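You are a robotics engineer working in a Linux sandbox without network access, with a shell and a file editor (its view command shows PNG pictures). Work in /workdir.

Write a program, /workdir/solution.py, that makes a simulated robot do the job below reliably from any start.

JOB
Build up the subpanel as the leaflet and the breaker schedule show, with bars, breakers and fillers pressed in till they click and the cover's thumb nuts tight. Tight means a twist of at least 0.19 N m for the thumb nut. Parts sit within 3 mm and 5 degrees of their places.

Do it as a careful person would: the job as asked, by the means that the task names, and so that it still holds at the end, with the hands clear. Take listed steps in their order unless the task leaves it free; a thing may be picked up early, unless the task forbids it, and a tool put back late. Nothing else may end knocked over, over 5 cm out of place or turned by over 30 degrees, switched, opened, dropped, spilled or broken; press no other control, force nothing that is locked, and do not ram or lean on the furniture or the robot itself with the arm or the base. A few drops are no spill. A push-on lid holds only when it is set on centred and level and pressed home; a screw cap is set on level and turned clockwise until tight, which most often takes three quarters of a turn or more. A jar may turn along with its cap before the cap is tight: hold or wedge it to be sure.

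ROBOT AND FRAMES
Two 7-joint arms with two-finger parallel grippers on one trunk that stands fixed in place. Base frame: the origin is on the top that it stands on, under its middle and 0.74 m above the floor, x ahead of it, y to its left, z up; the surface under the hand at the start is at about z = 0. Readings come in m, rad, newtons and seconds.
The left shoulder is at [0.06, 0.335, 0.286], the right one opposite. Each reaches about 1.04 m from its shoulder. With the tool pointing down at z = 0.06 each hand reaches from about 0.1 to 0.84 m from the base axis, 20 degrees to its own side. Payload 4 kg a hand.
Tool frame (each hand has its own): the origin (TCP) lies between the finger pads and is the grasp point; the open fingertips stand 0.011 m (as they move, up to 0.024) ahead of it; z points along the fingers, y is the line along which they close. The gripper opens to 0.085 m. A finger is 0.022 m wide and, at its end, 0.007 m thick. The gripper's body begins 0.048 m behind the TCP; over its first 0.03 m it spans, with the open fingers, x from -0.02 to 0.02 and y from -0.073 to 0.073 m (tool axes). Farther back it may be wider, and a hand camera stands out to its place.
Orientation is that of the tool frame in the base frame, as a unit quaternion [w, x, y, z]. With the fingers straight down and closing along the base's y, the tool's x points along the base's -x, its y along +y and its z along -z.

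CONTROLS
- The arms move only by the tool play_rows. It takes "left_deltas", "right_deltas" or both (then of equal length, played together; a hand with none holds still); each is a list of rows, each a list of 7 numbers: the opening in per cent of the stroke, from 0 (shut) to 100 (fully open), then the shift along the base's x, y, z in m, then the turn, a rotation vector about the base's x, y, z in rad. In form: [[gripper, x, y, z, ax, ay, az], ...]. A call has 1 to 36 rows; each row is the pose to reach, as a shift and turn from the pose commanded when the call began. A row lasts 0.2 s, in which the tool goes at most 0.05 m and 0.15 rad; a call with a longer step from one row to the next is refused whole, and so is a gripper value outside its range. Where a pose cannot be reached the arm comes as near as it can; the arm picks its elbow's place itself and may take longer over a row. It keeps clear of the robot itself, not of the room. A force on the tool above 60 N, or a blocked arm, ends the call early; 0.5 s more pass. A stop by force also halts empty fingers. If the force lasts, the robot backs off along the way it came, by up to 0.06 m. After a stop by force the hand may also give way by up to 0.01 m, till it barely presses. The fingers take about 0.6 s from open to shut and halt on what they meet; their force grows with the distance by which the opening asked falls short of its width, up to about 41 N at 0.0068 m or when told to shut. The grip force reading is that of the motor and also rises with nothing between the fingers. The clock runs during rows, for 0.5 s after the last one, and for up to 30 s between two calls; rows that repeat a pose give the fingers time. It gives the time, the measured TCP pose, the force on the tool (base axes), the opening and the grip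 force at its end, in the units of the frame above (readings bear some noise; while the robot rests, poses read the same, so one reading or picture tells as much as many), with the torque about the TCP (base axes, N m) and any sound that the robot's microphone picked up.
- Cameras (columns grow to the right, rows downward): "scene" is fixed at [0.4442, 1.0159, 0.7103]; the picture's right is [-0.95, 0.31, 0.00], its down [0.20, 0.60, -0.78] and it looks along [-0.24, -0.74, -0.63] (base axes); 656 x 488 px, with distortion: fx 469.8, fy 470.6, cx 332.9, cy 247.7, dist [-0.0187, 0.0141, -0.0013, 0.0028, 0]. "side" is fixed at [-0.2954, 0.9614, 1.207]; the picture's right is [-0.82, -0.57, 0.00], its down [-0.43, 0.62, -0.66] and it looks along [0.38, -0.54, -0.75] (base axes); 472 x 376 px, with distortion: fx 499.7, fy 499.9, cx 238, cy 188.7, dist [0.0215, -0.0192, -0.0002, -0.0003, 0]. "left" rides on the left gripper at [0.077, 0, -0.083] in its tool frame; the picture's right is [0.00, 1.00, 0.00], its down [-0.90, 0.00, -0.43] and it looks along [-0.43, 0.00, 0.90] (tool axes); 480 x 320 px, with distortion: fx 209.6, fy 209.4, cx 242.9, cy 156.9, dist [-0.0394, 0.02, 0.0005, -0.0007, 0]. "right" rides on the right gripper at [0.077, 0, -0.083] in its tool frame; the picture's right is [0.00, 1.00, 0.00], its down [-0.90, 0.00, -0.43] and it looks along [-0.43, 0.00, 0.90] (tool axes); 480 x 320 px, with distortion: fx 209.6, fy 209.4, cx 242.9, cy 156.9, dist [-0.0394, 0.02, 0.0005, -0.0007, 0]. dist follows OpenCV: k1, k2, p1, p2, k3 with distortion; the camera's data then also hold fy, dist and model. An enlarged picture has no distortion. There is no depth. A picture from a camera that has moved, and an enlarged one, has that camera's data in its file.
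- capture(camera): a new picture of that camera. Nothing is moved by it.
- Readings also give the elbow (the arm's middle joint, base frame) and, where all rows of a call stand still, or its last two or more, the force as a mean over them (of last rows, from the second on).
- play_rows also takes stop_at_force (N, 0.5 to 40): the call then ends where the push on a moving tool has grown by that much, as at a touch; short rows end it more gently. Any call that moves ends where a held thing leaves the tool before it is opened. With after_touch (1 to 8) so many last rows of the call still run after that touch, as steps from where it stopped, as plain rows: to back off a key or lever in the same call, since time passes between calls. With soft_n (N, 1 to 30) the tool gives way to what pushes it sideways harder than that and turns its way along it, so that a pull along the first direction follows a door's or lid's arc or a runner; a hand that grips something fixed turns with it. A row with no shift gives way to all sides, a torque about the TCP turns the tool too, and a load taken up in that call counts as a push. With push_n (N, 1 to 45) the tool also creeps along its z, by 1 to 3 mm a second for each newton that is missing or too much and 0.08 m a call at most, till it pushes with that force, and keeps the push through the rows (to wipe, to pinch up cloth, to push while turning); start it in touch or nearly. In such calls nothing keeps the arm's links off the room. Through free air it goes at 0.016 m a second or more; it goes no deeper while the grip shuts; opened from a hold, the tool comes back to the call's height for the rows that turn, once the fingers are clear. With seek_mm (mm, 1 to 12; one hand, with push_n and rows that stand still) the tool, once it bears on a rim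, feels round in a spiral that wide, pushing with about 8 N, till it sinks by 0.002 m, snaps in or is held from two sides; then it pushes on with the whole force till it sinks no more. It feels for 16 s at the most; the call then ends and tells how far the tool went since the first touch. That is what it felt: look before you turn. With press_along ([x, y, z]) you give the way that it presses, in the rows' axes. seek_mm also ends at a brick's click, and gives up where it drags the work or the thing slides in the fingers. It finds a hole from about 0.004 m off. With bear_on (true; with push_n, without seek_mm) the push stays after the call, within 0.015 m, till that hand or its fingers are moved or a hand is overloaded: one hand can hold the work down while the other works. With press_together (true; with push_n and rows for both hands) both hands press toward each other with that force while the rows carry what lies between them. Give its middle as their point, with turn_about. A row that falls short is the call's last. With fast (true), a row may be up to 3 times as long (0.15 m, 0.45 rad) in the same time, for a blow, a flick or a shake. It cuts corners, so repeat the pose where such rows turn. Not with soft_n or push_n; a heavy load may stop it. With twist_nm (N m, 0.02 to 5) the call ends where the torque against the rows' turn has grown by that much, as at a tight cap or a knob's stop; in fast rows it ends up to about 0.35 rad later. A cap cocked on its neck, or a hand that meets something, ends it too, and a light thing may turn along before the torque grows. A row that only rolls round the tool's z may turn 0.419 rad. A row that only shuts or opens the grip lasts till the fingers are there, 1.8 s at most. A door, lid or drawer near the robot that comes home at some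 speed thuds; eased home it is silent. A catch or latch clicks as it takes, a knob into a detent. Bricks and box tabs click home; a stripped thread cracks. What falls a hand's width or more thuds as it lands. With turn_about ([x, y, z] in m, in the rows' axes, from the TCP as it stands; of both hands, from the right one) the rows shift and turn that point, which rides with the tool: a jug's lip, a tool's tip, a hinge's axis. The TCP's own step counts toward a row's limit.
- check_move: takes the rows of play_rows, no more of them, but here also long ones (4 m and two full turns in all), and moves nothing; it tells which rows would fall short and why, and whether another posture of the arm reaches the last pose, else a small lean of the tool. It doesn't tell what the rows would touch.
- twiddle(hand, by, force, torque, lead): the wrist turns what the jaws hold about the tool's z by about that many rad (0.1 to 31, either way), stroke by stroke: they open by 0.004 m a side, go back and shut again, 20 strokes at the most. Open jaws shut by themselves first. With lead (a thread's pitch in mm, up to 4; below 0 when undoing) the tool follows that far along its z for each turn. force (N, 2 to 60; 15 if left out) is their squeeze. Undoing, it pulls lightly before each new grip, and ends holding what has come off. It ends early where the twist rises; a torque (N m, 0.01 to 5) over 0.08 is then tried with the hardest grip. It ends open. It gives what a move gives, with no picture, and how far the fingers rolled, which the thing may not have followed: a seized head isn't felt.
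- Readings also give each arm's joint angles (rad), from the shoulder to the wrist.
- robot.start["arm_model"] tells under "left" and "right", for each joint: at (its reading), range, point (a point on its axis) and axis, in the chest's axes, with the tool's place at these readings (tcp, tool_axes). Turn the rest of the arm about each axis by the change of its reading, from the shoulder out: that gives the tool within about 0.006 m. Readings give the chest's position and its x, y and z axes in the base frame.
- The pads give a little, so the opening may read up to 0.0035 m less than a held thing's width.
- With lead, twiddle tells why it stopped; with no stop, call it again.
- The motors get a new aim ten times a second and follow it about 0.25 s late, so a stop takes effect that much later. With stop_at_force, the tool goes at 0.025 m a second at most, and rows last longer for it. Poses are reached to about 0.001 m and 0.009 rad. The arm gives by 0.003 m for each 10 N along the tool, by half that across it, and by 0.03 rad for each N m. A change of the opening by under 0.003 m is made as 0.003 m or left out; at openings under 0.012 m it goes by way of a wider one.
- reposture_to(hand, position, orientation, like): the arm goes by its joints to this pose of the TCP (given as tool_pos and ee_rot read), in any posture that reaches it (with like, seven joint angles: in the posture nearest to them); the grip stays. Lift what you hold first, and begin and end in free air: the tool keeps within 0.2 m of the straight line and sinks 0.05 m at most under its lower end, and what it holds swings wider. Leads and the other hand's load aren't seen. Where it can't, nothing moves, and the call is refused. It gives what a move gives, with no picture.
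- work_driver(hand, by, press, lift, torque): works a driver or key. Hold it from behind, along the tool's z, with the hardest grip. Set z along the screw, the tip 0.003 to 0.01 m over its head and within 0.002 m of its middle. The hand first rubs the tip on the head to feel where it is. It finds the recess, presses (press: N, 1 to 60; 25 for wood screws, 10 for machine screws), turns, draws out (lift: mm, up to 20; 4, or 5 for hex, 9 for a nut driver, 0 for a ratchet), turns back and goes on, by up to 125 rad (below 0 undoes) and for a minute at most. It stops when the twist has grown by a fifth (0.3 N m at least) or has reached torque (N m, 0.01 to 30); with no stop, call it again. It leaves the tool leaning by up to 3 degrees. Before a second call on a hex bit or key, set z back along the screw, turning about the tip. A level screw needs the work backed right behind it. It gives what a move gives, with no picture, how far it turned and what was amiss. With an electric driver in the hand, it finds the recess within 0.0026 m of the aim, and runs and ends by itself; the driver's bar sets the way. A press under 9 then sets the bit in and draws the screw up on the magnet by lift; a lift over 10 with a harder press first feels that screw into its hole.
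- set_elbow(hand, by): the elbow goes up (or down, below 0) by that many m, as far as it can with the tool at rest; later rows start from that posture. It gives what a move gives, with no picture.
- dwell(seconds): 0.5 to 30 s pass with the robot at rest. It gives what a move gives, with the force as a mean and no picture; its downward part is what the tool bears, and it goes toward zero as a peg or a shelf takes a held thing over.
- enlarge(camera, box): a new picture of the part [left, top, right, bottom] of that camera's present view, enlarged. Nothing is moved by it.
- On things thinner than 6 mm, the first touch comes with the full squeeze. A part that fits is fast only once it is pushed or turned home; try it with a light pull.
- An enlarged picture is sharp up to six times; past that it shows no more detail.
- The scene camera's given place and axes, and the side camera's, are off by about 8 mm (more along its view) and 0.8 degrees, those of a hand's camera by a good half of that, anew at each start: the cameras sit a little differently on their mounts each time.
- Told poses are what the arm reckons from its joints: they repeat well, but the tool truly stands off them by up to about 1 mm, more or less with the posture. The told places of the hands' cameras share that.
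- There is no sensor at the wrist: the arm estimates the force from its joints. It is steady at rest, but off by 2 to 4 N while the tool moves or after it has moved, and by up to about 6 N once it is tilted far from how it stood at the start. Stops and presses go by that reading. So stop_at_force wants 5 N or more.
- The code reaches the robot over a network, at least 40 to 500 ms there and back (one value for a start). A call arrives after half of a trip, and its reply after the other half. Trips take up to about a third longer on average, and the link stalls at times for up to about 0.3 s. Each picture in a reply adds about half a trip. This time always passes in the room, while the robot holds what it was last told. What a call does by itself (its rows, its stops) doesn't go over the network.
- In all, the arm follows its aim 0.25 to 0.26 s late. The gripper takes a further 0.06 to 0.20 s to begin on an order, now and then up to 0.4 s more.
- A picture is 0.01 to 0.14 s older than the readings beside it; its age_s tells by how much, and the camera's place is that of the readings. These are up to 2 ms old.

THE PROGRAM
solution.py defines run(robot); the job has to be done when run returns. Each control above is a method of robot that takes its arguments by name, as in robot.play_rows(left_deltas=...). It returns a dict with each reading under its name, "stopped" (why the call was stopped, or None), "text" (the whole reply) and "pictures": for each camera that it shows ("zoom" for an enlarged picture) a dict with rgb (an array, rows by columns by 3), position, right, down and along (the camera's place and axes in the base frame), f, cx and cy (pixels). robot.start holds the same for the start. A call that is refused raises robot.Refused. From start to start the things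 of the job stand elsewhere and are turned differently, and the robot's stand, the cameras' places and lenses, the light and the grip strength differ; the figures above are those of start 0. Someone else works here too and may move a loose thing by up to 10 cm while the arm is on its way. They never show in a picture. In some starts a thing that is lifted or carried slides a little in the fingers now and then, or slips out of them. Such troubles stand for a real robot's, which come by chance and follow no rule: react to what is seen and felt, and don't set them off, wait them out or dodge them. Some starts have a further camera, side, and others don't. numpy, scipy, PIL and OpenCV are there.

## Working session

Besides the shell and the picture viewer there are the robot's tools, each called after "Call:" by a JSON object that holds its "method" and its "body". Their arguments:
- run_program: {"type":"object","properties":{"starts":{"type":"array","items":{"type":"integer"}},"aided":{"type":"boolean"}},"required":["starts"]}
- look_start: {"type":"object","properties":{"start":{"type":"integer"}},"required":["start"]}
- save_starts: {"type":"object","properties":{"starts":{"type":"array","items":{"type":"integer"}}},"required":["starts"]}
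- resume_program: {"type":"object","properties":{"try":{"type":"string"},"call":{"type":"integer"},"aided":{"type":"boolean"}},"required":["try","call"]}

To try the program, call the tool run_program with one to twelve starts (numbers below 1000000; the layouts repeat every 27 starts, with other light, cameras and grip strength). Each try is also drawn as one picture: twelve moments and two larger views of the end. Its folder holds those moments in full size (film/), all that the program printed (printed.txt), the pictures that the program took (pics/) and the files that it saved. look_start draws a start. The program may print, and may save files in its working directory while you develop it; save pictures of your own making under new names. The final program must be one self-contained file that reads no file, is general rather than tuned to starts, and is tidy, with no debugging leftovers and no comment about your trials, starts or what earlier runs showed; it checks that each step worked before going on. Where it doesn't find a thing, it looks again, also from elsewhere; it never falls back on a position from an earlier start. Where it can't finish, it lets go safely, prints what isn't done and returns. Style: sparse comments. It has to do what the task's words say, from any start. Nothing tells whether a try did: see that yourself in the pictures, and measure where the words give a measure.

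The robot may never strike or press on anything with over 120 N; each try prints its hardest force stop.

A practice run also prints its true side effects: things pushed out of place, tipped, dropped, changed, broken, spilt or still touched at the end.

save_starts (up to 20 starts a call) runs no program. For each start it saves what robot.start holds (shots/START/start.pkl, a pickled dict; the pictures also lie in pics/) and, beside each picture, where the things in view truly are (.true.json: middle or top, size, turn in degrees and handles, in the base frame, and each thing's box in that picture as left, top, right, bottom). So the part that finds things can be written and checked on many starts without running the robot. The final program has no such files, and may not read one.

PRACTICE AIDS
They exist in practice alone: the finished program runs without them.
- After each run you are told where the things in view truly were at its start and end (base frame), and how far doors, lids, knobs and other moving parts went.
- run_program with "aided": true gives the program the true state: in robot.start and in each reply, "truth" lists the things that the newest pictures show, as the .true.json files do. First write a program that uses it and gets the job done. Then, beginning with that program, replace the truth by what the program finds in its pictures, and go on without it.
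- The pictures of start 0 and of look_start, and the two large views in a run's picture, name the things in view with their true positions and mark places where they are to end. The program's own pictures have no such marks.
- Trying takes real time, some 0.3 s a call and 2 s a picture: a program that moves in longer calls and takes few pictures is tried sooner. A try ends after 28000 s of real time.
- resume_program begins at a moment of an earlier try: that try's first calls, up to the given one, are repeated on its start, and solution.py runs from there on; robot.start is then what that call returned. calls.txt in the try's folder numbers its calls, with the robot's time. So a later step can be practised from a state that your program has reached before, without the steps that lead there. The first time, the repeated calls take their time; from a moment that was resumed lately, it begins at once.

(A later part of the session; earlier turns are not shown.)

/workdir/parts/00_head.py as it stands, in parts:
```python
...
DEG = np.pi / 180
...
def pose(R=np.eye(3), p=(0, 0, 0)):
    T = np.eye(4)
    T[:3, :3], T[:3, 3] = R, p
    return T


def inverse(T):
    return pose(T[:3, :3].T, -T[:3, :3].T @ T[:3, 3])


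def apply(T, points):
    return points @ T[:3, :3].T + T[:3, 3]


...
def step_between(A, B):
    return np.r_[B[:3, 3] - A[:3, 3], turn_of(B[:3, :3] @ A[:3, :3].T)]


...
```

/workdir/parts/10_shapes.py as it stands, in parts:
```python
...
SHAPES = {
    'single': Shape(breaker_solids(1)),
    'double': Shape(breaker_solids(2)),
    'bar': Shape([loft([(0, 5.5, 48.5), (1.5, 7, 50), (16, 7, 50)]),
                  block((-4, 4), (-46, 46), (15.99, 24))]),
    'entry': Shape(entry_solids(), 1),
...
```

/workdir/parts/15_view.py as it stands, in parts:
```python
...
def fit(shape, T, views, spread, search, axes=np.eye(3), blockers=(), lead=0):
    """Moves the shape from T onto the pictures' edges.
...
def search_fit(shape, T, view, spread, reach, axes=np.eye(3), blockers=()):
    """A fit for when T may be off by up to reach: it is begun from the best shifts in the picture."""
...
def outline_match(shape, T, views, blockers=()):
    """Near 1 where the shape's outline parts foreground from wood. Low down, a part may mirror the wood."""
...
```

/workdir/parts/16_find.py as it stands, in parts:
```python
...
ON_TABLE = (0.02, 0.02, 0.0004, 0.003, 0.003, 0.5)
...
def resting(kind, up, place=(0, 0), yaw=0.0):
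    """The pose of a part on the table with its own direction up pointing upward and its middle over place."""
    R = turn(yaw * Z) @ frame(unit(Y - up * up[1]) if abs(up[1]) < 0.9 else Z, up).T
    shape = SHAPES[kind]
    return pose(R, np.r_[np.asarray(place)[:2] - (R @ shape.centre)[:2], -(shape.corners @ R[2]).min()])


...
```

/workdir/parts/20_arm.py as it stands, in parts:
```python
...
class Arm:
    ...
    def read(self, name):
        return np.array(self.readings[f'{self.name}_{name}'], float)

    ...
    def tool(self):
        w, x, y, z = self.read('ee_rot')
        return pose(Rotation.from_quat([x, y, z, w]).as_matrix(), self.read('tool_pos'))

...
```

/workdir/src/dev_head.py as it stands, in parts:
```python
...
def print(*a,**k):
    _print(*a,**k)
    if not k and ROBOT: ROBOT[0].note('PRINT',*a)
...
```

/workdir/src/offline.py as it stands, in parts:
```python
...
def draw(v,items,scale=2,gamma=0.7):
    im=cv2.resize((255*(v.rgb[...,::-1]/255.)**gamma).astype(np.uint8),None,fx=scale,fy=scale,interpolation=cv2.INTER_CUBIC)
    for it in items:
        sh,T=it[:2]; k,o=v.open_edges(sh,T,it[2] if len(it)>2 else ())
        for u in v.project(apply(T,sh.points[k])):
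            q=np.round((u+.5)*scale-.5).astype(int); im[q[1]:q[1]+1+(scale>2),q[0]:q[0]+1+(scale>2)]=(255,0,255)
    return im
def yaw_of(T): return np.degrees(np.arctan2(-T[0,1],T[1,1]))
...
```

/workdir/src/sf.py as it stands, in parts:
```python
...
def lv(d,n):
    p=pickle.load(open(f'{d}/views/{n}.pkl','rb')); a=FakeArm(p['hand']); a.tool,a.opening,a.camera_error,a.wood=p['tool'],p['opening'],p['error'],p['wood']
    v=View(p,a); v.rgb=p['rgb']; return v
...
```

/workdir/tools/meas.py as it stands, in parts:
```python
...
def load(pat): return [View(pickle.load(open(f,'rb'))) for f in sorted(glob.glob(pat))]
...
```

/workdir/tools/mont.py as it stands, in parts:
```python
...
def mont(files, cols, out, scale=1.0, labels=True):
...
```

```bash
cd /workdir && cat parts/50_hands.py src/dev_head.py src/full.py src/t4.py src/sv.py src/sf.py src/offline.py; ls runs
```

```text
# ---------------------------------------------------------------- moving about and looking

class Cell:
    """Both arms at the table."""

    def __init__(self, robot):
        readings = dict(robot.start)
        self.arms = [Arm(robot, name, readings) for name in ('left', 'right')]
        self.table = Table(self.arms)
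        self.needed = Counter(name for name, _ in STEPS)
        self.barred = []

    def other(self, arm):
        return self.arms[arm is self.arms[0]]

    def move(self, arm, path, pace=0.045, **options):
        start = arm.tool[:3, 3]
        reply = arm.follow(path, pace, **options)
        if arm.load and arm.opening < arm.load.width - 0.0045:
            name, arm.load, back = arm.load.part.name, None, start - arm.tool[:3, 3]
            raise Trouble(f'the {name} slipped out of the fingers',
                          arm.tool[:3, 3] + back * 0.1 / max(0.15, np.linalg.norm(back)))
        if reply['stopped'] and not options.keys() & {'stop_at_force', 'push_n', 'twist_nm'}:
            raise Trouble(f'the {arm.name} arm was stopped: {reply["stopped"]}', arm.tool[:3, 3])
        return reply

    def lowest_gap(self, arm, path, heights):
        hand = hand_shape(round(arm.grip / MM) if arm.load is None else round(arm.load.width / MM))
        bodies = [(hand, np.eye(4))] + ([(arm.load.part.shape, arm.load.pose)] if arm.load else [])
        return min(clearance(heights, shape, T @ place) for T in path for shape, place in bodies)

    def route(self, arm, goal):
        """Up, across above all that stands in the way, and down to goal."""
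        start, heights = arm.tool, cv2.dilate(self.table.heights(), disc(4))
        swing = np.mean([arm.posture(T)[0] for T in (start, goal)])
        for detour, rise in itertools.product((None, 0.4, 0.3), np.arange(0, 0.21, 0.03)):
            level = min(start[2, 3], goal[2, 3]) + rise
            stops = [shifted(T, max(0, level - T[2, 3]) * Z) for T in (start, goal)]
            if detour:
                stops.insert(1, pose(tool_axes(swing + np.pi), arm.shoulder * (1, 1, 0) + detour * heading(swing)
                                     + max(level, 0.2) * Z))
            across = arm.arc(stops)
            if self.lowest_gap(arm, stops[:1] + across, heights) > 0.012:
                return stops[:1] + across + [goal]
        stops = [shifted(T, max(0, 0.25 - T[2, 3]) * Z) for T in (start, goal)]
        return stops[:1] + arm.arc(stops) + [goal]

    def travel(self, arm, goal, alone=True):
        if alone:
            self.park(self.other(arm))
        path = self.route(arm, goal)
        if arm.is_twisted():
            self.move(arm, [shifted(arm.tool, max(0, 0.24 - arm.tool[2, 3]) * Z)])
            arm.reposture(shifted(goal, max(0, 0.24 - goal[2, 3]) * Z))
            path = [goal]
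        self.move(arm, path)
        if arm.is_twisted() or not arm.is_at(goal):
            self.move(arm, [shifted(arm.tool, max(0, 0.24 - arm.tool[2, 3]) * Z)])
            arm.reposture(shifted(goal, max(0, 0.24 - goal[2, 3]) * Z))
            self.move(arm, [goal])
        return arm.is_at(goal)

    def park(self, arm):
        if not arm.parked:
            place = arm.shoulder * (1, 1, 0) + 0.36 * heading(arm.side * 80 * DEG) + 0.3 * Z
            poses = [pose(tool_axes(yaw * DEG), place) for yaw in range(0, 360, 30)]
            roll = np.clip(arm.posture(arm.tool)[6], -1.5, 1.5)
            self.travel(arm, min(poses, key=lambda T: abs(arm.posture(T)[6] - roll)), alone=False)
            arm.parked = True

    def look(self, arm, target, yaw, distance=0.42):
        """A wide view of target with the camera on the side yaw, or None where the arm cannot take one."""
        for tilt in np.arange(0, 45, 8) * DEG:
            poses = [viewpoint(target, tool_axes(yaw, tilt, toward * DEG), distance) for toward in range(0, 360, 30)]
            poses = [T for T in poses if arm.slack(T) > 0.2 and np.hypot(*(T[:3, 3] - arm.shoulder)[:2]) > 0.24]
            for T in sorted(poses, key=lambda T: -arm.slack(T)):
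                if is_aloft(T):
                    return arm.picture() if self.travel(arm, T) else None

    def survey(self, twist=0.0):
        """Views of the whole table, each arm its own side up to the table's end."""
        views = []
        for arm, ys in zip(self.arms, (np.arange(0, 0.7, 0.2), np.arange(-0.2, -1.1, -0.2))):
            arm.grip, own, covered = STROKE, [], []
            for y in ys:
                own.append(self.look(arm, np.array([0.11, y, 0]), twist - arm.side * 90 * DEG))
                covered.append(y)
                if own[-1]:
                    arm.wood = wood_tone(own[-1:]) if arm.wood is None else arm.wood
                    beyond = np.array([(x, y + arm.side * 0.1, 0) for x in np.linspace(0, 0.3, 30)])
                    if sample(own[-1].foreground, own[-1].project(beyond)).mean() > 0.95:
                        break
            own += [self.look(arm, np.array([0.46, y, 0]), twist + arm.side * 90 * DEG) for y in covered[::-1]]
            own = [view for view in own if view]
            arm.wood = wood_tone(own)
            views += own
        return views

    def get_bearings(self):
        for arm in self.arms:
            x, _, z = arm.tool[:3, 3]
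            arm.follow([shifted(arm.tool, (min(0, 0.43 - x), 0, 0.33 - z))])
        views = self.survey()
        found = find_box(views)
        if found is None or found.support < 0.5:
            views += self.survey(45 * DEG)
            found = find_box(views)
        if found is None or found.support < 0.5:
            raise Trouble('the box was not found')
        self.table.box = found.pose
        for arm in self.arms[::-1]:
            shots = [arm.picture() for T in calibration_poses(arm, found.pose) if self.travel(arm, T)]
            arm.box = calibrate(arm, shots, found.pose)
        self.table.box = min(self.arms, key=lambda arm: np.linalg.norm(arm.shoulder - arm.box[:3, 3])).box
        self.table.parts = find_parts(views, USUAL_RESTS, TABLE, self.table.things(), self.needed,
                                      self.table.is_credible)
        self.table.field = np.vstack([apply(T, shape.corners) for shape, T in self.table.things()])
        self.table.map_clutter(views)

    def missing(self):
        return self.needed - Counter(part.name for part in self.table.parts)

    def take_stock(self, views, place=None):
        """Brings the table up to date where the views show it; few views count only for sure parts."""
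        table, grid, near = self.table, TABLE, True
        if place is not None:
            grid = Grid(place - 0.35, place + 0.35)
            near = TABLE.paint(np.zeros(TABLE.shape), [drum(0.2, 0, 1, *place[:2])], 1) > 0
        for part in list(table.parts):
            if any(view.shows(apply(part.pose, part.shape.corners), 20).all() for view in views):
                seen = confirm(part.kind, part.pose, views, table.things([part]), part.name)
                if seen.score < min(part.score, SURE) - 0.3:
                    table.parts.remove(part)
        table.parts += find_parts(views, USUAL_RESTS + ODD_RESTS, grid, table.things(), self.missing(),
                                  lambda part: len(views) > 2 and table.is_credible(part))
        table.map_clutter(views, near)

    def look_around(self, place):
        """Looks at a place from several sides, till no part is missing."""
        place = np.r_[np.clip(place[0], 0.08, 0.5), place[1], 0]
        arm = min(self.arms, key=lambda arm: abs(np.linalg.norm((place - arm.shoulder)[:2]) - 0.35))
        arm.grip, views = STROKE, []
        for yaws in ((-90, 90), (0, 180)):
            views += filter(None, [self.look(arm, place, yaw * DEG) for yaw in yaws])
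            if views:
                self.take_stock(views, place)
                if not self.missing():
                    break


import pickle, time as _time, os as _os, sys as _sys, traceback as _tb
np.set_printoptions(precision=2, suppress=True, linewidth=200)
class Recorder:
    def __init__(s, robot, first=0):
        s._r=robot; s.start=robot.start; s.Refused=robot.Refused; s.log=[]; s.truth=robot.start.get('truth'); s.t_robot=0; s.n=first; s.trace=open('trace.txt','w',buffering=1)
        if not first: pickle.dump(robot.start,open('start.pkl','wb'))
    def note(s,*a): print('   ',*a,file=s.trace)
    def __getattr__(s,name):
        if name.startswith('_'): raise AttributeError(name)
        def f(**k):
            t=_time.time(); fr=_sys._getframe(1); stack=[]
            while fr and len(stack)<8:
                if fr.f_code.co_name not in ('call','follow','move','picture','wrapped','run','<module>','<listcomp>') and 'solution' in fr.f_code.co_filename: stack.append(fr.f_code.co_name)
                fr=fr.f_back
            try: r=getattr(s._r,name)(**k)
            except s.Refused as e:
                s.log.append((name,k,str(e))); print(s.n,name,'REFUSED',e,file=s.trace); raise
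            s.t_robot+=_time.time()-t; s.n+=1
            if r.get('truth'): s.truth=r['truth']
            d=dict(r); d['pictures']={c:{a:b for a,b in p.items() if a!='rgb'} for c,p in r.get('pictures',{}).items()}; d['dt']=_time.time()-t; d['n']=s.n
            s.log.append((name,k,d))
            h=k.get('hand') or k.get('camera') or ('left' if 'left_deltas' in k else 'right')
            line=f"{s.n} {r.get('time_s',0):.0f}s {name[:4]} {h[0]} {'<'.join(stack[:3])}"
            if h+'_tool_pos' in r and name!='enlarge':
                line+=f" p{(np.array(r[h+'_tool_pos'])*1000).round(1)} F{np.array(r[h+'_wrist_force']).round(0)} w{r[h+'_grip_width']*1000:.1f}"
            extra={a:b for a,b in r.items() if not a.startswith(('left_','right_','chest')) and a not in ('time_s','text','pictures','truth') and 'joints allow' not in a and b}
            print(line,extra or '',file=s.trace); return r
        return f
    def dump(s): pickle.dump(s.log,open('log.pkl','wb'))
_View=View
_os.makedirs('views',exist_ok=True)
class View(_View):
    def __init__(s,z,a):
        _View.__init__(s,z,a); s.d=dict(z,hand=a.name,tool=a.tool,opening=a.opening,call=a.robot.n,error=a.camera_error,wood=a.wood)
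        pickle.dump(s.d,open(f'views/{a.robot.n}.pkl','wb')); s.n=a.robot.n; s.d=None
def save_state(c,tag):
    robot=c.arms[0].robot
    st=dict(n=robot.n,readings={k:v for k,v in c.arms[0].readings.items() if k.startswith(('left_','right_'))},
        arms=[{k:v for k,v in vars(a).items() if k not in('robot','readings','load')} for a in c.arms],
        table={k:v for k,v in vars(c.table).items() if k not in('parts','built')},parts=[(p.kind,p.name,p.pose,p.score) for p in c.table.parts],
        built=vars(c.table.built),rest={k:v for k,v in vars(c).items() if k in ('needed','done')})
    st['table']['clutter']=st['table']['clutter'].astype(np.float16)
    import gzip
    pickle.dump(st,gzip.open(f'state_{tag}.pkl','wb',1)); robot.note('STATE',tag,'at call',robot.n)
def load_state(cls,robot,path):
    import gzip
    st=pickle.load(gzip.open(path,'rb')); c=cls.__new__(cls); c.arms=[]; c.barred=[]
    robot=Recorder(robot,st['n']) if robot is not None else None
    for d in st['arms']:
        a=Arm.__new__(Arm); vars(a).update(d); a.robot=robot; a.readings=st['readings']; a.load=None; c.arms.append(a)
    c.table=Table.__new__(Table); vars(c.table).update(st['table']); c.table.clutter=c.table.clutter.astype(np.float32)
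    c.table.parts=[Part(*p) for p in st['parts']]; c.table.built=Shape.__new__(Shape); vars(c.table.built).update(st['built']); vars(c).update(st['rest'])
    return c,robot
def spy(cls,name,after):
    f=getattr(cls,name)
    def wrapped(s,*a,**k):
        before=dict(load=[x.load for x in s.arms],box=[x.box for x in s.arms],poses=[x.pose for x in a if isinstance(x,Part)])
        try: r=f(s,*a,**k)
        except Trouble as e: r=e
        after(s,a,r,before)
        if isinstance(r,Trouble): raise r
        return r
    setattr(cls,name,wrapped)
def dpose(A,B,R=np.eye(3)):
    s=step_between(A,B); return np.r_[s[:3]@R*1000,np.degrees(s[3:]@R)].round(1)
FITS=[]
NAMES={'cable entry':'entry','subpanel cover':'cover','double breaker':'double','single breaker':'single','neutral bar':'bar','ground bar':'bar','filler plate':'filler','thumb nut':'nut'}
def _rec(robot,kind,T,prior=None):
    FITS.append((robot.n,kind,T,prior,robot.truth)); pickle.dump(FITS,open('fits.pkl','wb'))
def _true(robot,kind,T):
    tr=robot.truth; tr=tr['things'] if isinstance(tr,dict) else tr or []
    c=apply(T,SHAPES[kind].centre); t=min((t for t in tr if NAMES.get(t['name'])==kind),key=lambda t:np.linalg.norm(c-t['centre']),default=None)
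    return f"true-est {((t['centre']-c)*1000).round(1)} z{t['centre'][2]} tilt {t['tilt']} yaw {t['yaw']}" if t else ''
def _load(s,a,r,b):
    arm=a[0]; i=s.arms.index(arm)
    if isinstance(r,Trouble): arm.robot.note('load lost',r); _rec(arm.robot,b['load'][i].part.kind,arm.tool@b['load'][i].pose); return
    T=arm.tool@arm.load.pose
    arm.robot.note('load moved',dpose(b['load'][i].pose,arm.load.pose),'support %.2f'%r.support,_true(arm.robot,arm.load.part.kind,T)); _rec(arm.robot,arm.load.part.kind,T,arm.tool@b['load'][i].pose)
def _box(s,a,r,b):
    arm=a[0]; i=s.arms.index(arm)
    if isinstance(r,Trouble): arm.robot.note('box lost',r); _rec(arm.robot,'box',arm.box); return
    arm.robot.note('box moved',dpose(b['box'][i],arm.box),'support %.2f'%r.support); _rec(arm.robot,'box',r.pose,b['box'][i])
def _sight(s,a,r,b):
    a[0].robot.note('sight',a[1].name,dpose(b['poses'][0],a[1].pose),r if isinstance(r,Trouble) else 'score %.2f'%r.score,_true(a[0].robot,a[1].kind,a[1].pose)); _rec(a[0].robot,a[1].kind,a[1].pose,b['poses'][0])
def _inspect(s,a,r,b):
    arm,part,goal=a[:3]; T=arm.box@goal
    if isinstance(r,Trouble): arm.robot.note('inspect',r); return
    arm.robot.note('inspect',part.name,dpose(T,r.pose),'support %.2f'%r.support,'| seat',_true(arm.robot,part.kind,T)); _rec(arm.robot,part.kind,r.pose,T)
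def _lower(s,a,r,b):
    a[0].robot.note('lower',r,'gap %.1f'%((a[0].tool-s.target)[2,3]*1000) if hasattr(s,'target') else '')
def _choose(s,a,r,b):
    s.arms[0].robot.note('choose',r if isinstance(r,Trouble) else (r[0].name,r[0].centre.round(3),r[2],r[3].arm.name))
def _stock(s,a,r,b):
    s.arms[0].robot.note('stock missing',dict(s.missing()),[(p.name[:2],(p.centre*1000).round(),round(p.score,2)) for p in s.table.parts])
for _n,_f in dict(look_at_load=_load,look_at_box=_box,sight=_sight,inspect=_inspect,lower=_lower,choose=_choose,take_stock=_stock).items(): spy(Builder,_n,_f)
_print=print
def print(*a,**k):
    _print(*a,**k)
    if not k and ROBOT: ROBOT[0].note('PRINT',*a)
ROBOT=[]
_run=run
def run(robot):
    global Builder, STEPS
    t=_time.time(); B=Builder; first=0
    if RESUME:
        c,robot=load_state(B,robot,RESUME[0]); first=RESUME[1]; c.get_bearings=lambda: None
    else:
        robot=Recorder(robot); c=B(robot)
    ROBOT.append(robot); ALL=STEPS; STEPS=STEPS[first:LAST]; Builder=lambda robot: c; install=c.install
    def step(name,place):
        k=ALL.index((name,place)); save_state(c,k); robot.note('STEP',k,name); return install(name,place)
    c.install=step
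    try: _run(robot)
    finally:
        robot.dump(); robot.note('real',round(_time.time()-t),round(robot.t_robot))
# offline planner test on state_0.pkl files or survey dirs
exec(open('/workdir/src/offline.py').read())
import os,gzip
class C: pass
def cell_of(d,k=0):
    c=C(); c.barred=[]
    if os.path.exists(d+f'/state_{k}.pkl'):
        st=pickle.load(gzip.open(d+f'/state_{k}.pkl')); c.arms=[]
        for x in st['arms']:
            a=Arm.__new__(Arm); vars(a).update(x); a.readings=st['readings']; a.load=None; c.arms.append(a)
        c.table=Table.__new__(Table); vars(c.table).update(st['table']); c.table.clutter=c.table.clutter.astype(np.float32); c.table.parts=[Part(*p) for p in st['parts']]; c.table.built=Shape.__new__(Shape); vars(c.table.built).update(st['built']); c.needed=st['rest']['needed']
    else:
        V,fa,st=load_run(d); c.arms=[Arm(Fake(st),n,st) for n in('left','right')]
        tb=c.table=Table(c.arms); tb.box=fa['right'].box; tb.parts=[Part(*a) for a in pickle.load(open(d+'/parts.pkl','rb'))]
        tb.field=np.vstack([apply(T,s.corners) for s,T in tb.things()]); tb.map_clutter(V)
    c.__class__=Builder
    return c
def dry(c,stop=None):
    tb=c.table; out=[]
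    for k,(name,p) in enumerate(STEPS):
        if k==stop: break
        seat=pose(p=np.array(p)*MM); txt=name[:2]+':'
        for _ in range(9):
            try: part,P,act,mv=c.choose(name,seat)
            except Trouble as e: txt+='FAIL'; part=next((q for q in tb.parts if q.name==name),None); break
            txt+=('*' if part.name!=name else '')+mv.arm.name[0].upper()+('~' if mv.grasp.play>PLAY else '')+('' if part.kind not in BREAKERS or act=='seat' or mv.grasp.width==0.076 else str(round(mv.grasp.width*1000)))+{'seat':'s','pass':'p','set down':'d','drag':'g'}[act]
            if act=='pass':
                e,T,g=P.meeting(mv.arm,mv.grasp); act,mv=P.after_pass(c.other(mv.arm),g); txt+=act[2].replace('t','d').replace('a','s')
            if act=='seat':
                lean=round(np.degrees(np.arccos(-mv.grasp.tool[2,2]))); txt+=str(lean or ''); break
            part.pose=mv.goal
        else: txt+='LOOP'
        if part in tb.parts: tb.parts.remove(part)
        tb.built=tb.built.joined(SHAPES[KINDS[name]],seat); out.append(txt)
    return out
if __name__=='__main__':
    for d in sys.argv[1:]:
        c=cell_of(d); t=time.time(); out=dry(c)
        print(d.split('start')[-1],(c.table.box[:2,3]*100).round(),'%ds'%(time.time()-t),*out)
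# sv.py run:call[:kind] ... draws the fit of that call, else the prior of the nearest known part
import sys; args=sys.argv[1:]; sys.argv=sys.argv[:1]
exec(open('/workdir/src/sf.py').read().split("if __name__")[0])
ims=[]
for a in args:
    d,n=a.split(':'); d=glob.glob('/workdir/runs/'+d.replace('s','_start'))[0]; n=int(n); v=lv(d,n)
    F=[f for f in pickle.load(open(d+'/fits.pkl','rb')) if f[0]==n]
    im=draw(v,[(BOX if k=='box' else SHAPES[k],T) for m,k,T,*_ in F],1); im=cv2.resize(im,(480,320),interpolation=cv2.INTER_AREA) if len(args)>4 else im
    cv2.putText(im,a,(5,20),0,0.6,(0,255,0),2); ims.append(im)
mont(ims,2 if len(ims)<5 else 3,'/workdir/v/a.png',1)
# show fits: sf.py rundir call [call...]
exec(open('/workdir/src/offline.py').read())
def lv(d,n):
    p=pickle.load(open(f'{d}/views/{n}.pkl','rb')); a=FakeArm(p['hand']); a.tool,a.opening,a.camera_error,a.wood=p['tool'],p['opening'],p['error'],p['wood']
    v=View(p,a); v.rgb=p['rgb']; return v
if __name__=='__main__':
    d=sys.argv[1]; F=pickle.load(open(d+'/fits.pkl','rb')); ims=[]
    for n in map(int,sys.argv[2:]):
        v=lv(d,n); im=draw(v,[(BOX if k=='box' else SHAPES[k],T) for m,k,T,*_ in F if m==n],2 if len(sys.argv)<7 else 1)
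        cv2.putText(im,str(n),(5,20),0,0.6,(0,255,0),2); ims.append(im)
    mont(ims,2 if len(ims)<5 else 3,'/workdir/v/a.png',0.7 if 1<len(ims)<5 else 1)
import pickle,sys,glob,json,time
sys.path.insert(0,'/workdir/tools')
from mont import mont
for f in sorted(glob.glob('/workdir/parts/*.py')): exec(compile(open(f).read(),f,'exec'))
np.set_printoptions(precision=2,suppress=True,linewidth=170)
class Fake:
    class Refused(Exception): pass
    def __init__(s,start): s.start=start
class FakeArm:
    def __init__(s,name): s.name=name; s.camera_error=np.eye(4)
def load_views(d,arms=None,name='views.pkl'):
    arms=arms or {n:FakeArm(n) for n in('left','right')}; V=[]
    for p in pickle.load(open(f'{d}/{name}','rb')):
        a=arms[p['hand']]; a.tool,a.opening=p['tool'],p['opening']; v=View(p,a); v.rgb=p['rgb']; v.d=p; V.append(v)
    for a in arms.values():
        if not hasattr(a,'wood'): a.wood=wood_tone([v for v in V if v.arm is a][:18])
    return V,arms
def draw(v,items,scale=2,gamma=0.7):
    im=cv2.resize((255*(v.rgb[...,::-1]/255.)**gamma).astype(np.uint8),None,fx=scale,fy=scale,interpolation=cv2.INTER_CUBIC)
    for it in items:
        sh,T=it[:2]; k,o=v.open_edges(sh,T,it[2] if len(it)>2 else ())
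        for u in v.project(apply(T,sh.points[k])):
            q=np.round((u+.5)*scale-.5).astype(int); im[q[1]:q[1]+1+(scale>2),q[0]:q[0]+1+(scale>2)]=(255,0,255)
    return im
def yaw_of(T): return np.degrees(np.arctan2(-T[0,1],T[1,1]))
KIND={'cable entry':'entry','subpanel cover':'cover','double breaker':'double','single breaker':'single','neutral bar':'bar','ground bar':'bar','filler plate':'filler','thumb nut':'nut'}
def load_run(d):
    V,arms=load_views(d); out=pickle.load(open(d+'/out.pkl','rb'))
    for n,a in arms.items(): a.camera_error,a.box=out[n]
    return V,arms,pickle.load(open(d+'/start.pkl','rb'))
003_start0
004_start0
005_start0
006_start0
007_start0
008_start3
009_start0
009_start24
009_start5
010_start0
010_start1
010_start2
010_start3
010_start4
010_start5
011_start0
011_start3
012_start1
012_start10
012_start11
012_start12
012_start13
012_start2
012_start4
012_start5
012_start6
012_start7
012_start8
012_start9
013_start0
014_start0
015_start0
016_start0
017_start0
018_start10
019_start11
019_start12
019_start2
019_start6
020_start14
020_start15
020_start16
020_start17
020_start18
020_start19
020_start20
020_start21
```

View /workdir/start0/pics/000_scene.png

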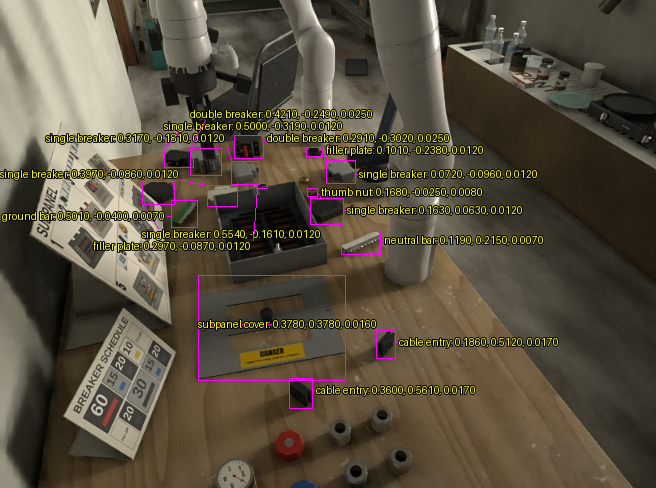

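```bash
cd /workdir && for s in 15 16 20 21; do echo == $s; tail -8 runs/020_start$s/trace.txt | cut -c1-220; done; ls runs/020_start15; cat tools/mont.py
```

```text
== 15
532 967s play r feel<set_down<bring p[ 504.4 -581.7   37.6] F[-0.  3.  1.] w76.5 
533 968s play r set_grip<let_go<set_down p[ 504.3 -581.3   36.5] F[-0.  2. -1.] w82.3 
534 970s play r rise<set_down<bring p[ 504.2 -581.7  136.7] F[ 1.  2. -2.] w82.3 
    choose ('20 A breaker', array([ 0.51, -0.58,  0.04]), 'seat', 'right')
535 972s play r travel<reach<pick p[ 506.1 -580.3  169.9] F[-1.  2. -1.] w49.3 
536 0s chec r can_follow<reach<pick 
537 0s enla r close_up<sight<pick 
    real 529 405
== 16
    choose ('60 A breaker', array([ 0.12, -0.65,  0.04]), 'seat', 'right')
259 557s play r travel<reach<pick p[ 123.3 -647.7  167.8] F[-0. -1.  1.] w49.6 
260 558s play r travel<reach<pick p[ 123.4 -647.2  239.9] F[-0. -1.  1.] w49.6 
261 563s repo r reposture<travel<reach p[ 123.6 -648.   240.4] F[-1.  1.  1.] w49.6 
262 564s play r travel<reach<pick p[ 124.3 -647.4  167.7] F[ 1. -0.  2.] w49.6 
263 0s chec r can_follow<reach<pick 
264 0s enla r close_up<sight<pick 
    real 313 215
== 20
480 925s play r feel<set_down<bring p[ 467.2 -539.    42.6] F[-2.  1.  6.] w75.9 
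481 927s play r set_grip<let_go<set_down p[ 467.2 -538.9   42.6] F[-1.  0. -0.] w82.3 
482 929s play r rise<set_down<bring p[ 466.3 -539.3  139.7] F[-0. -0. -1.] w82.3 
    choose ('15 A breaker', array([ 0.46, -0.55,  0.04]), 'seat', 'right')
483 930s play r travel<reach<pick p[ 462.3 -548.1  171. ] F[-1.  0.  1.] w49.3 
484 0s chec r can_follow<reach<pick 
485 0s enla r close_up<sight<pick 
    real 517 367
== 21
714 1383s play r feel<set_down<put_down p[ 261.2 -743.7   39.1] F[ 1. -1.  2.] w29.9 
715 1385s play r set_grip<let_go<set_down p[ 261.3 -743.6   39. ] F[ 1. -1.  2.] w36.0 
716 1386s play r rise<set_down<put_down p[ 261.3 -743.2  139.2] F[ 0.  0. -3.] w36.0 
    choose ('filler', array([ 0.27, -0.74,  0.01]), 'seat', 'right')
717 1388s play r travel<reach<pick p[ 268.5 -743.6  132.5] F[1. 1. 0.] w38.9 
718 0s chec r can_follow<reach<pick 
719 0s enla r close_up<sight<pick 
    real 708 545
calls.txt
film
film.png
fits.pkl
log.pkl
pics
printed.txt
solution.py
start.pkl
state_0.pkl
state_1.pkl
state_10.pkl
state_11.pkl
state_2.pkl
state_3.pkl
state_4.pkl
state_5.pkl
state_6.pkl
state_7.pkl
state_8.pkl
state_9.pkl
trace.txt
views
import sys, cv2, numpy as np
def mont(files, cols, out, scale=1.0, labels=True):
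    ims=[cv2.imread(f) if isinstance(f,str) else f for f in files]
    ims=[cv2.resize(i,None,fx=scale,fy=scale,interpolation=cv2.INTER_CUBIC if scale>1 else cv2.INTER_AREA) if scale!=1 else i for i in ims]
    h=max(i.shape[0] for i in ims); w=max(i.shape[1] for i in ims)
    rows=(len(ims)+cols-1)//cols
    M=np.zeros((rows*h,cols*w,3),np.uint8)
    for k,i in enumerate(ims):
        r,c=divmod(k,cols); M[r*h:r*h+i.shape[0],c*w:c*w+i.shape[1]]=i
        if labels and isinstance(files[k],str): cv2.putText(M,files[k][-28:],(c*w+2,r*h+12),0,0.4,(0,255,255),1)
    cv2.imwrite(out,M)
if __name__=='__main__':
    mont(sys.argv[4:],int(sys.argv[2]),sys.argv[1],float(sys.argv[3]))
```

```bash
cd /workdir && cat > src/t8.py <<'EOF'
import sys; sys.argv=sys.argv[:1]
exec(open('/workdir/src/sf.py').read().split("if __name__")[0])
ims=[]
for s,n in ((15,537),(16,264),(20,485),(21,719)):
    d=f'/workdir/runs/020_start{s}'; F=pickle.load(open(d+'/fits.pkl','rb')); L=pickle.load(open(d+'/log.pkl','rb'))
    m,kind,T,prior,tr=F[-1]; held=inverse(lv(d,m).tool)@T
    r=[x[2] for x in L if isinstance(x[2],dict) and x[0]=='play_rows' and m<x[2]['n']<n]
    low=min(r,key=lambda x:x['right_tool_pos'][2]); w,x,y,z=low['right_ee_rot']; tool=pose(Rotation.from_quat([x,y,z,w]).as_matrix(),low['right_tool_pos'])
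    P=tool@held; P=resting(kind,Z,apply(P,SHAPES[kind].centre),yaw_of(P)*DEG); v=lv(d,n)
    f=fit(SHAPES[kind],P,[v],ON_TABLE,0.005); g=search_fit(SHAPES[kind],P,v,ON_TABLE,0.012)
    print(s,kind,[ (round(q.support,2),round(outline_match(SHAPES[kind],q.pose,[v]),2),(step_between(P,q.pose)*1000).round(1)) for q in (f,g)],v.arm.wood)
    ims+= [draw(v,[(SHAPES[kind],g.pose)],1),cv2.cvtColor((v.foreground*255).astype(np.uint8),cv2.COLOR_GRAY2BGR)]
mont(ims,4,'/workdir/v/a.png',0.55)
EOF
python3 src/t8.py
```

```text
15 single [(0.04, np.float64(0.23), array([ -0.7,  -0.9,  -0. ,  -0. ,   0. , 186.9])), (0.25, np.float64(0.18), array([  7.6,   7.7,  -0. ,  -0. ,   0.1, -37.9]))] [4.61 0.48 0.08]
16 double [(0.48, np.float64(0.3), array([-1.7,  0.2, -0.2,  0.1,  0.1, 19.9])), (0.85, np.float64(0.97), array([-9.7,  0. , -0.3,  0.2, -0.7, 20.6]))] [4.58 0.46 0.06]
20 single [(0.8, np.float64(0.97), array([ 2.3,  5.2, -0.2,  1.6, -1.4, -1.9])), (0.79, np.float64(0.97), array([ 2.3,  5.2, -0.2,  1.6, -1.4, -2. ]))] [4.34 0.52 0.06]
21 filler [(0.18, np.float64(0.43), array([  -2.6,   -0.3,   -0. ,    0. ,    0. , -163. ])), (0.7, np.float64(0.97), array([-5.9,  0.7,  0. ,  0.1,  0.5, 18.3]))] [4.19 0.53 0.07]
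```

View /workdir/v/a.png

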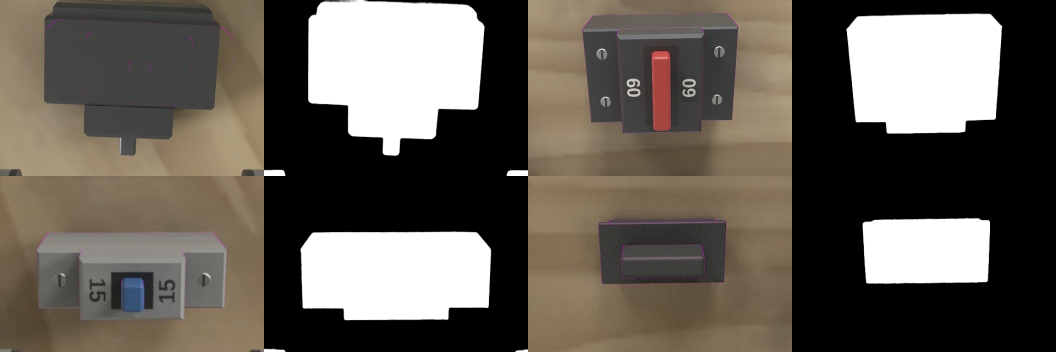

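```bash
cd /workdir && for s in 15 16 20; do echo == $s; tail -28 runs/020_start$s/trace.txt | head -23| cut -c1-200; done; grep -h "load moved" runs/02*/trace.txt runs/019*/trace.txt | awk '{gsub(/\[|\]/," "); if (($3>1.5||$3<-1.5||$5>1.5||$5<-1.5||$7>2||$7<-2)) print}' | cut -c1-170
```

```text
== 15
518 943s play r rise<seat<bring p[ 282.2 -314.9  178.3] F[-1.  1. -0.] w45.9 
519 0s enla r close_up<inspect<seat 
    inspect 15 A breaker [-0.3  0.5  0.4  0.5  0.   0.2] support 0.92 | seat true-est [0.4 0.6 0.7] z0.051 tilt 0 yaw 90.0
    STATE 11 at call 519
    STEP 11 20 A breaker
    choose ('20 A breaker', array([ 0.53, -0.64,  0.01]), 'set down', 'right')
520 947s play r travel<reach<pick p[ 528.2 -634.2  121.1] F[ 1.  3. -2.] w85.3 
521 0s chec r can_follow<reach<pick 
522 0s enla r close_up<sight<pick 
    sight 20 A breaker [ 0.4  0.5 -0.9 -0.1  0.1  0.3] score 1.70 true-est [ 0.2 -1.4  0.5] z0.012 tilt 90 yaw 22.0
523 948s play r pick<bring<install p[ 529.3 -634.9   90.1] F[ 1.  2. -2.] w85.3 
524 952s play r feel<pick<bring p[ 528.8 -634.5   19.8] F[ 1.  1. -1.] w85.3 
525 953s play r set_grip<close<pick p[ 529.1 -634.3   20.7] F[ 2.  1. -1.] w76.2 
526 955s play r rise<pick<bring p[ 529.5 -633.7  120.5] F[-0.  1. -2.] w76.2 
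527 961s play r travel<reach<set_down p[ 503.2 -583.7  132.8] F[ 0.  4. -3.] w76.5 
528 0s chec r can_follow<reach<set_down 
529 0s enla r close_up<look_at_load<set_down 
    load moved [-3.9  0.   1.5 -0.   1.5  0. ] support 0.32 true-est [5.6 9.2 1. ] z0.132 tilt 28 yaw -123.0
530 962s play r set_down<bring<install p[ 504.9 -581.9  107.5] F[ 1.  3. -2.] w76.5 
531 966s play r feel<set_down<bring p[ 505.4 -580.7   40.3] F[-0.  3. -1.] w76.5 
532 967s play r feel<set_down<bring p[ 504.4 -581.7   37.6] F[-0.  3.  1.] w76.5 
533 968s play r set_grip<let_go<set_down p[ 504.3 -581.3   36.5] F[-0.  2. -1.] w82.3 
534 970s play r rise<set_down<bring p[ 504.2 -581.7  136.7] F[ 1.  2. -2.] w82.3 
== 16
    STATE 4 at call 243
    STEP 4 60 A breaker
    choose ('60 A breaker', array([ 0.54, -0.92,  0.03]), 'set down', 'right')
244 527s play r travel<reach<pick p[ 539.1 -918.2  130.9] F[0. 1. 2.] w85.3 
245 0s chec r can_follow<reach<pick 
246 0s enla r close_up<sight<pick 
    sight 60 A breaker [-0.6 -0.6 -0.2  0.   0.   0.1] score 1.77 true-est [2.1 1.1 0.4] z0.025 tilt 90 yaw -43.0
247 529s play r pick<bring<install p[ 537.7 -917.4  100.1] F[ 0. -2.  1.] w85.3 
248 533s play r feel<pick<bring p[ 538.3 -918.6   30.1] F[ 0. -1.  2.] w85.3 
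249 535s play r set_grip<close<pick p[ 538.6 -918.3   30.4] F[ 0. -0.  1.] w76.0 
250 536s play r rise<pick<bring p[ 537.9 -917.9  130. ] F[ 1. -2. -1.] w76.0 
251 540s play r travel<reach<set_down p[ 130.  -648.7  134.2] F[-0. -0.  1.] w76.0 
252 0s chec r can_follow<reach<set_down 
253 0s enla r close_up<look_at_load<set_down 
    load moved [12.5  0.1 -2.7 -0.   9.5  0. ] support 0.63 true-est [-7.4  0.8  5.2] z0.134 tilt 1 yaw 0.0
254 543s play r set_down<bring<install p[ 124.8 -648.   109.7] F[-0.  0.  3.] w76.0 
255 546s play r feel<set_down<bring p[ 125.3 -647.4   44.2] F[-0.  1.  3.] w76.0 
256 548s play r feel<set_down<bring p[ 126.4 -647.7   44.2] F[0. 1. 4.] w76.0 {'stopped': "stopped in row 3 (right hand): the force on the tool changed by as much as was asked; the commanded pose now 
257 550s play r set_grip<let_go<set_down p[ 126.3 -647.8   44.1] F[-1.  0.  4.] w82.4 
258 551s play r rise<set_down<bring p[ 126.  -647.8  144.7] F[-0. -0.  2.] w82.4 
    choose ('60 A breaker', array([ 0.12, -0.65,  0.04]), 'seat', 'right')
259 557s play r travel<reach<pick p[ 123.3 -647.7  167.8] F[-0. -1.  1.] w49.6 
260 558s play r travel<reach<pick p[ 123.4 -647.2  239.9] F[-0. -1.  1.] w49.6 
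== 20
    inspect 30 A breaker [-0.1  0.6  0.4  0.4  0.2 -0.1] support 0.86 | seat true-est [-0.9 -0.9  2.1] z0.051 tilt 0 yaw 90.0
    STATE 10 at call 465
    STEP 10 15 A breaker
    choose ('15 A breaker', array([ 0.09, -0.7 ,  0.01]), 'set down', 'right')
466 897s play r travel<reach<pick p[ 281.  -275.5  241. ] F[1. 0. 0.] w85.1 
467 905s repo r reposture<travel<reach p[  84.  -706.5  240.6] F[-0. -1.  1.] w85.1 
468 906s play r travel<reach<pick p[  85.6 -705.7  120.2] F[-1. -2. -0.] w85.1 
469 0s chec r can_follow<reach<pick 
470 0s enla r close_up<sight<pick 
    sight 15 A breaker [ 0.1 -0.4 -0.3  0.  -0.1  0.1] score 1.53 true-est [-1.   0.6 -0.1] z0.012 tilt 90 yaw -140.0
471 908s play r pick<bring<install p[  84.  -706.5   91. ] F[1. 1. 0.] w85.1 
472 911s play r feel<pick<bring p[  84.9 -707.2   20.2] F[-2.  0. -0.] w85.1 
473 913s play r set_grip<close<pick p[  85.6 -707.1   20.4] F[-2. -0.  0.] w75.9 
474 914s play r rise<pick<bring p[  85.4 -706.6  120.6] F[ 0. -1. -1.] w75.9 
475 919s play r travel<reach<set_down p[ 464.  -544.7  133.3] F[-1.  1.  0.] w75.9 
476 0s chec r can_follow<reach<set_down 
477 0s enla r close_up<look_at_load<set_down 
    load moved [ 1.3 -0.9  9.5  0.   2.  -0. ] support 0.68 true-est [-0.6  0.7  2.7] z0.132 tilt 1 yaw 61.0
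478 921s play r set_down<bring<install p[ 466.  -540.   110.1] F[-0. -0. -0.] w75.9 
479 924s play r feel<set_down<bring p[ 466.8 -538.7   42.9] F[-2. -0. -0.] w75.9 
480 925s play r feel<set_down<bring p[ 467.2 -539.    42.6] F[-2.  1.  6.] w75.9 
481 927s play r set_grip<let_go<set_down p[ 467.2 -538.9   42.6] F[-1.  0. -0.] w82.3 
482 929s play r rise<set_down<bring p[ 466.3 -539.3  139.7] F[-0. -0. -1.] w82.3 
    load moved   0.3  1.8  1.5  0.   2.1 -0.1  support 0.74 true-est  -0.3  1.4  0.2  z0.109 tilt 2 yaw -90.0
    load moved  -2.7 -1.3  0.1 -0.  -0.9  0.   support 0.74 true-est  0.3 1.3 1.2  z0.134 tilt 1 yaw -60.0
    load moved  -1.7 -0.2  0.4 -0.  -0.2 -0.   support 0.78 true-est  0.4 0.5 0.8  z0.134 tilt 0 yaw 90.0
    load moved  -2.9  0.3  2.   0.   0.3 -0.   support 0.90 true-est  -0.2 -0.7 -0.3  z0.131 tilt 0 yaw 31.0
    load moved  -3.1 -0.2  0.1 -0.  -3.2  0.   support 0.49 true-est  0.  1.1 0.6  z0.112 tilt 0 yaw 90.0
    load moved   1.3  0.3 -1.6 -0.   1.2 -0.   support 0.74 true-est  -1.7 -0.9 -2.   z0.141 tilt 45 yaw 90.0
    load moved  -2.2 -0.6  0.3  0.  -0.3 -0.   support 0.89 true-est   0.2 -0.6  0.7  z0.134 tilt 1 yaw -90.0
    load moved   2.  -0.7  3.3  0.1  0.3 -0.1  support 0.84 true-est   0.9 -1.2  0.8  z0.132 tilt 2 yaw 120.0
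    load moved  -0.7  0.5  1.7  0.   0.  -0.   support 0.95 true-est   0.6 -0.4  0.7  z0.134 tilt 0 yaw 60.0
    load moved  -0.9  0.6  2.2  0.   0.  -0.   support 0.93 true-est   0.2 -0.4  2.   z0.135 tilt 0 yaw 60.0
    load moved  -0.8  1.   3.9  0.  -0.3 -0.   support 0.74 true-est  0.2 0.4 0.6  z0.132 tilt 0 yaw 90.0
    load moved  -3.9  0.   1.5 -0.   1.5  0.   support 0.32 true-est  5.6 9.2 1.   z0.132 tilt 28 yaw -123.0
    load moved   0.2  0.9  2.8  0.  -0.3 -0.   support 0.77 true-est  1.7 0.9 0.   z0.113 tilt 0 yaw 90.0
    load moved  -4.   1.2  2.2  0.1 -0.2  0.2  support 0.61 true-est  1.5 0.5 0.9  z0.108 tilt 89 yaw -28.0
    load moved  -1.3 -0.7  0.7  0.   3.5 -0.2  support 0.88 true-est  -0.8  0.6 -0.4  z0.111 tilt 3 yaw 90.0
    load moved   2.9  1.4  3.1  0.   4.5 -0.1  support 0.76 true-est   0.8 -0.4  1.6  z0.109 tilt 4 yaw -90.0
    load moved  12.5  0.1 -2.7 -0.   9.5  0.   support 0.63 true-est  -7.4  0.8  5.2  z0.134 tilt 1 yaw 0.0
    load moved   1.9  0.2 -0.6 -0.   1.   0.2  support 0.91 true-est  -0.8  0.4  0.   z0.112 tilt 0 yaw -90.0
    load moved  -1.4  0.1  1.8 -0.   0.1  0.   support 0.80 true-est  0.3 0.9 0.2  z0.112 tilt 90 yaw -163.0
    load moved  -5.9 -0.1  6.9 -0.1  1.   0.1  support 0.79 true-est  0.5 0.1 7.5  z0.134 tilt 0 yaw 0.0
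    load moved  -2.4 -0.9 -0.1 -0.1  0.3  0.   support 0.87 true-est  -0.6  0.7  1.2  z0.134 tilt 0 yaw 0.0
    load moved  -2.3 -0.3  1.2 -0.1  0.5  0.   support 0.86 true-est  -0.8  0.3  1.7  z0.135 tilt 0 yaw 0.0
    load moved  -2.3  1.1  3.3  0.  -2.1  0.   support 0.71 true-est  0.3 2.4 2.2  z0.112 tilt 0 yaw 150.0
    load moved   2.4  0.5  0.2 -0.  -0.   0.   support 0.72 true-est  0.6 0.4 0.6  z0.117 tilt 0 yaw 90.0
    load moved  -1.1 -1.3  4.6 -0.   0.5 -0.   support 0.78 true-est  -1.9 -1.9  0.7  z0.112 tilt 1 yaw -90.0
    load moved   2.  -1.  -0.  -0.   1.6  0.1  support 0.77 true-est  -2.3 -1.4 -0.   z0.111 tilt 0 yaw -90.0
    load moved  -2.4 -0.   1.3 -0.1 -0.5  0.   support 0.80 true-est  -0.6 -0.4  0.9  z0.134 tilt 1 yaw -61.0
    load moved   0.8  0.3  2.3  0.  -0.1  0.   support 0.62 true-est  -0.7 -0.4 -0.2  z0.131 tilt 0 yaw 90.0
    load moved  -3.5  0.3  2.9  0.  -1.1  0.   support 0.76 true-est  -0.2  0.   1.8  z0.132 tilt 0 yaw -60.0
    load moved  -1.7 -0.2  3.6 -0.   1.3 -0.   support 0.76 true-est  -1.8 -1.2  1.2  z0.133 tilt 0 yaw -121.0
    load moved   1.3 -0.9  9.5  0.   2.  -0.   support 0.68 true-est  -0.6  0.7  2.7  z0.132 tilt 1 yaw 61.0
    load moved  -2.2  0.   0.9 -0.  -0.6 -0.   support 0.88 true-est  -0.  -0.3  1.4  z0.134 tilt 1 yaw -150.0
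    load moved   0.8 -0.9  2.1  0.  -0.1 -0.   support 0.80 true-est  -0.  -0.5  0.8  z0.112 tilt 90 yaw 80.0
    load moved  -12.2   0.    4.8   0.   -2.7  -0.   support 0.65 true-est   0.7 11.2  5.3  z0.113 tilt 1 yaw 90.0
    load moved   8.   0.4  2.5  0.   6.7 -0.   support 0.68 true-est  -4.1  0.   7.8  z0.117 tilt 6 yaw -180.0
    load moved  -0.7 -0.4  4.7  0.   0.5 -0.   support 0.86 true-est  -0.9  0.2  0.   z0.109 tilt 1 yaw -90.0
    load moved   0.5 -0.6  3.7 -0.   1.1 -0.   support 0.72 true-est  -2.  -1.3  2.1  z0.11 tilt 5 yaw -150.0
    load moved  -1.2  0.1  2.  -0.  -0.4  0.   support 0.79 true-est   0.4 -0.4  1.   z0.142 tilt 46 yaw -105.0
    load moved  -0.3  0.1  1.6  0.  -0.  -0.   support 0.74 true-est   0.2 -0.6  0.1  z0.111 tilt 90 yaw 140.0
    load moved  -1.8  0.4  0.7  0.   0.2  0.   support 0.66 true-est   0.6 -0.6  0.7  z0.125 tilt 90 yaw 111.0
    load moved   1.7  0.8  1.2 -0.  -0.1  0.   support 0.84 true-est   0.  -1.1  1.   z0.135 tilt 0 yaw -150.0
    load moved  -0.2 -0.1  0.7 -0.   3.9  0.   support 0.89 true-est  -0.4 -1.1  0.9  z0.113 tilt 0 yaw -90.0
    load moved   0.  -0.   2.   0.   2.1 -0.   support 0.79 true-est  -0.2 -0.5  0.7  z0.115 tilt 0 yaw 23.0
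    load moved  -0.4 -0.8  2.9  0.   2.1  0.   support 0.87 true-est    1.8 240.  -43.9  z0.071 tilt 0 yaw -9.0
    load moved  0.6 1.1 1.8 0.  0.  0.   support 0.75 true-est   1.4  0.1 -0.5  z0.114 tilt 0 yaw -89.0
    load moved  -2.1 -0.4 -0.2 -0.   0.4  0.   support 0.83 true-est   1.2 -0.2  0.4  z0.134 tilt 0 yaw -120.0
    load moved  -2.  -0.4  1.6  0.   0.3 -0.   support 0.87 true-est  0.5 0.  0.5  z0.133 tilt 0 yaw -120.0
    load moved  -1.6 -0.8 -0.4  0.1  0.1 -0.   support 0.73 true-est   1.1 -0.1  1.1  z0.136 tilt 0 yaw -120.0
    load moved   1.7  0.4  1.3  0.  -0.1 -0.   support 0.79 true-est   1.1 -0.7 -0.   z0.112 tilt 90 yaw 139.0
    load moved  -2.1 -0.3  0.4  0.   0.6 -0.   support 0.90 true-est   1.4 -0.   0.8  z0.134 tilt 0 yaw -120.0
    load moved  -2.6 -0.6 -3.5  0.  -4.5 -0.   support 0.39 true-est   7.7  3.6 -0.8  z0.114 tilt 90 yaw 178.0
```

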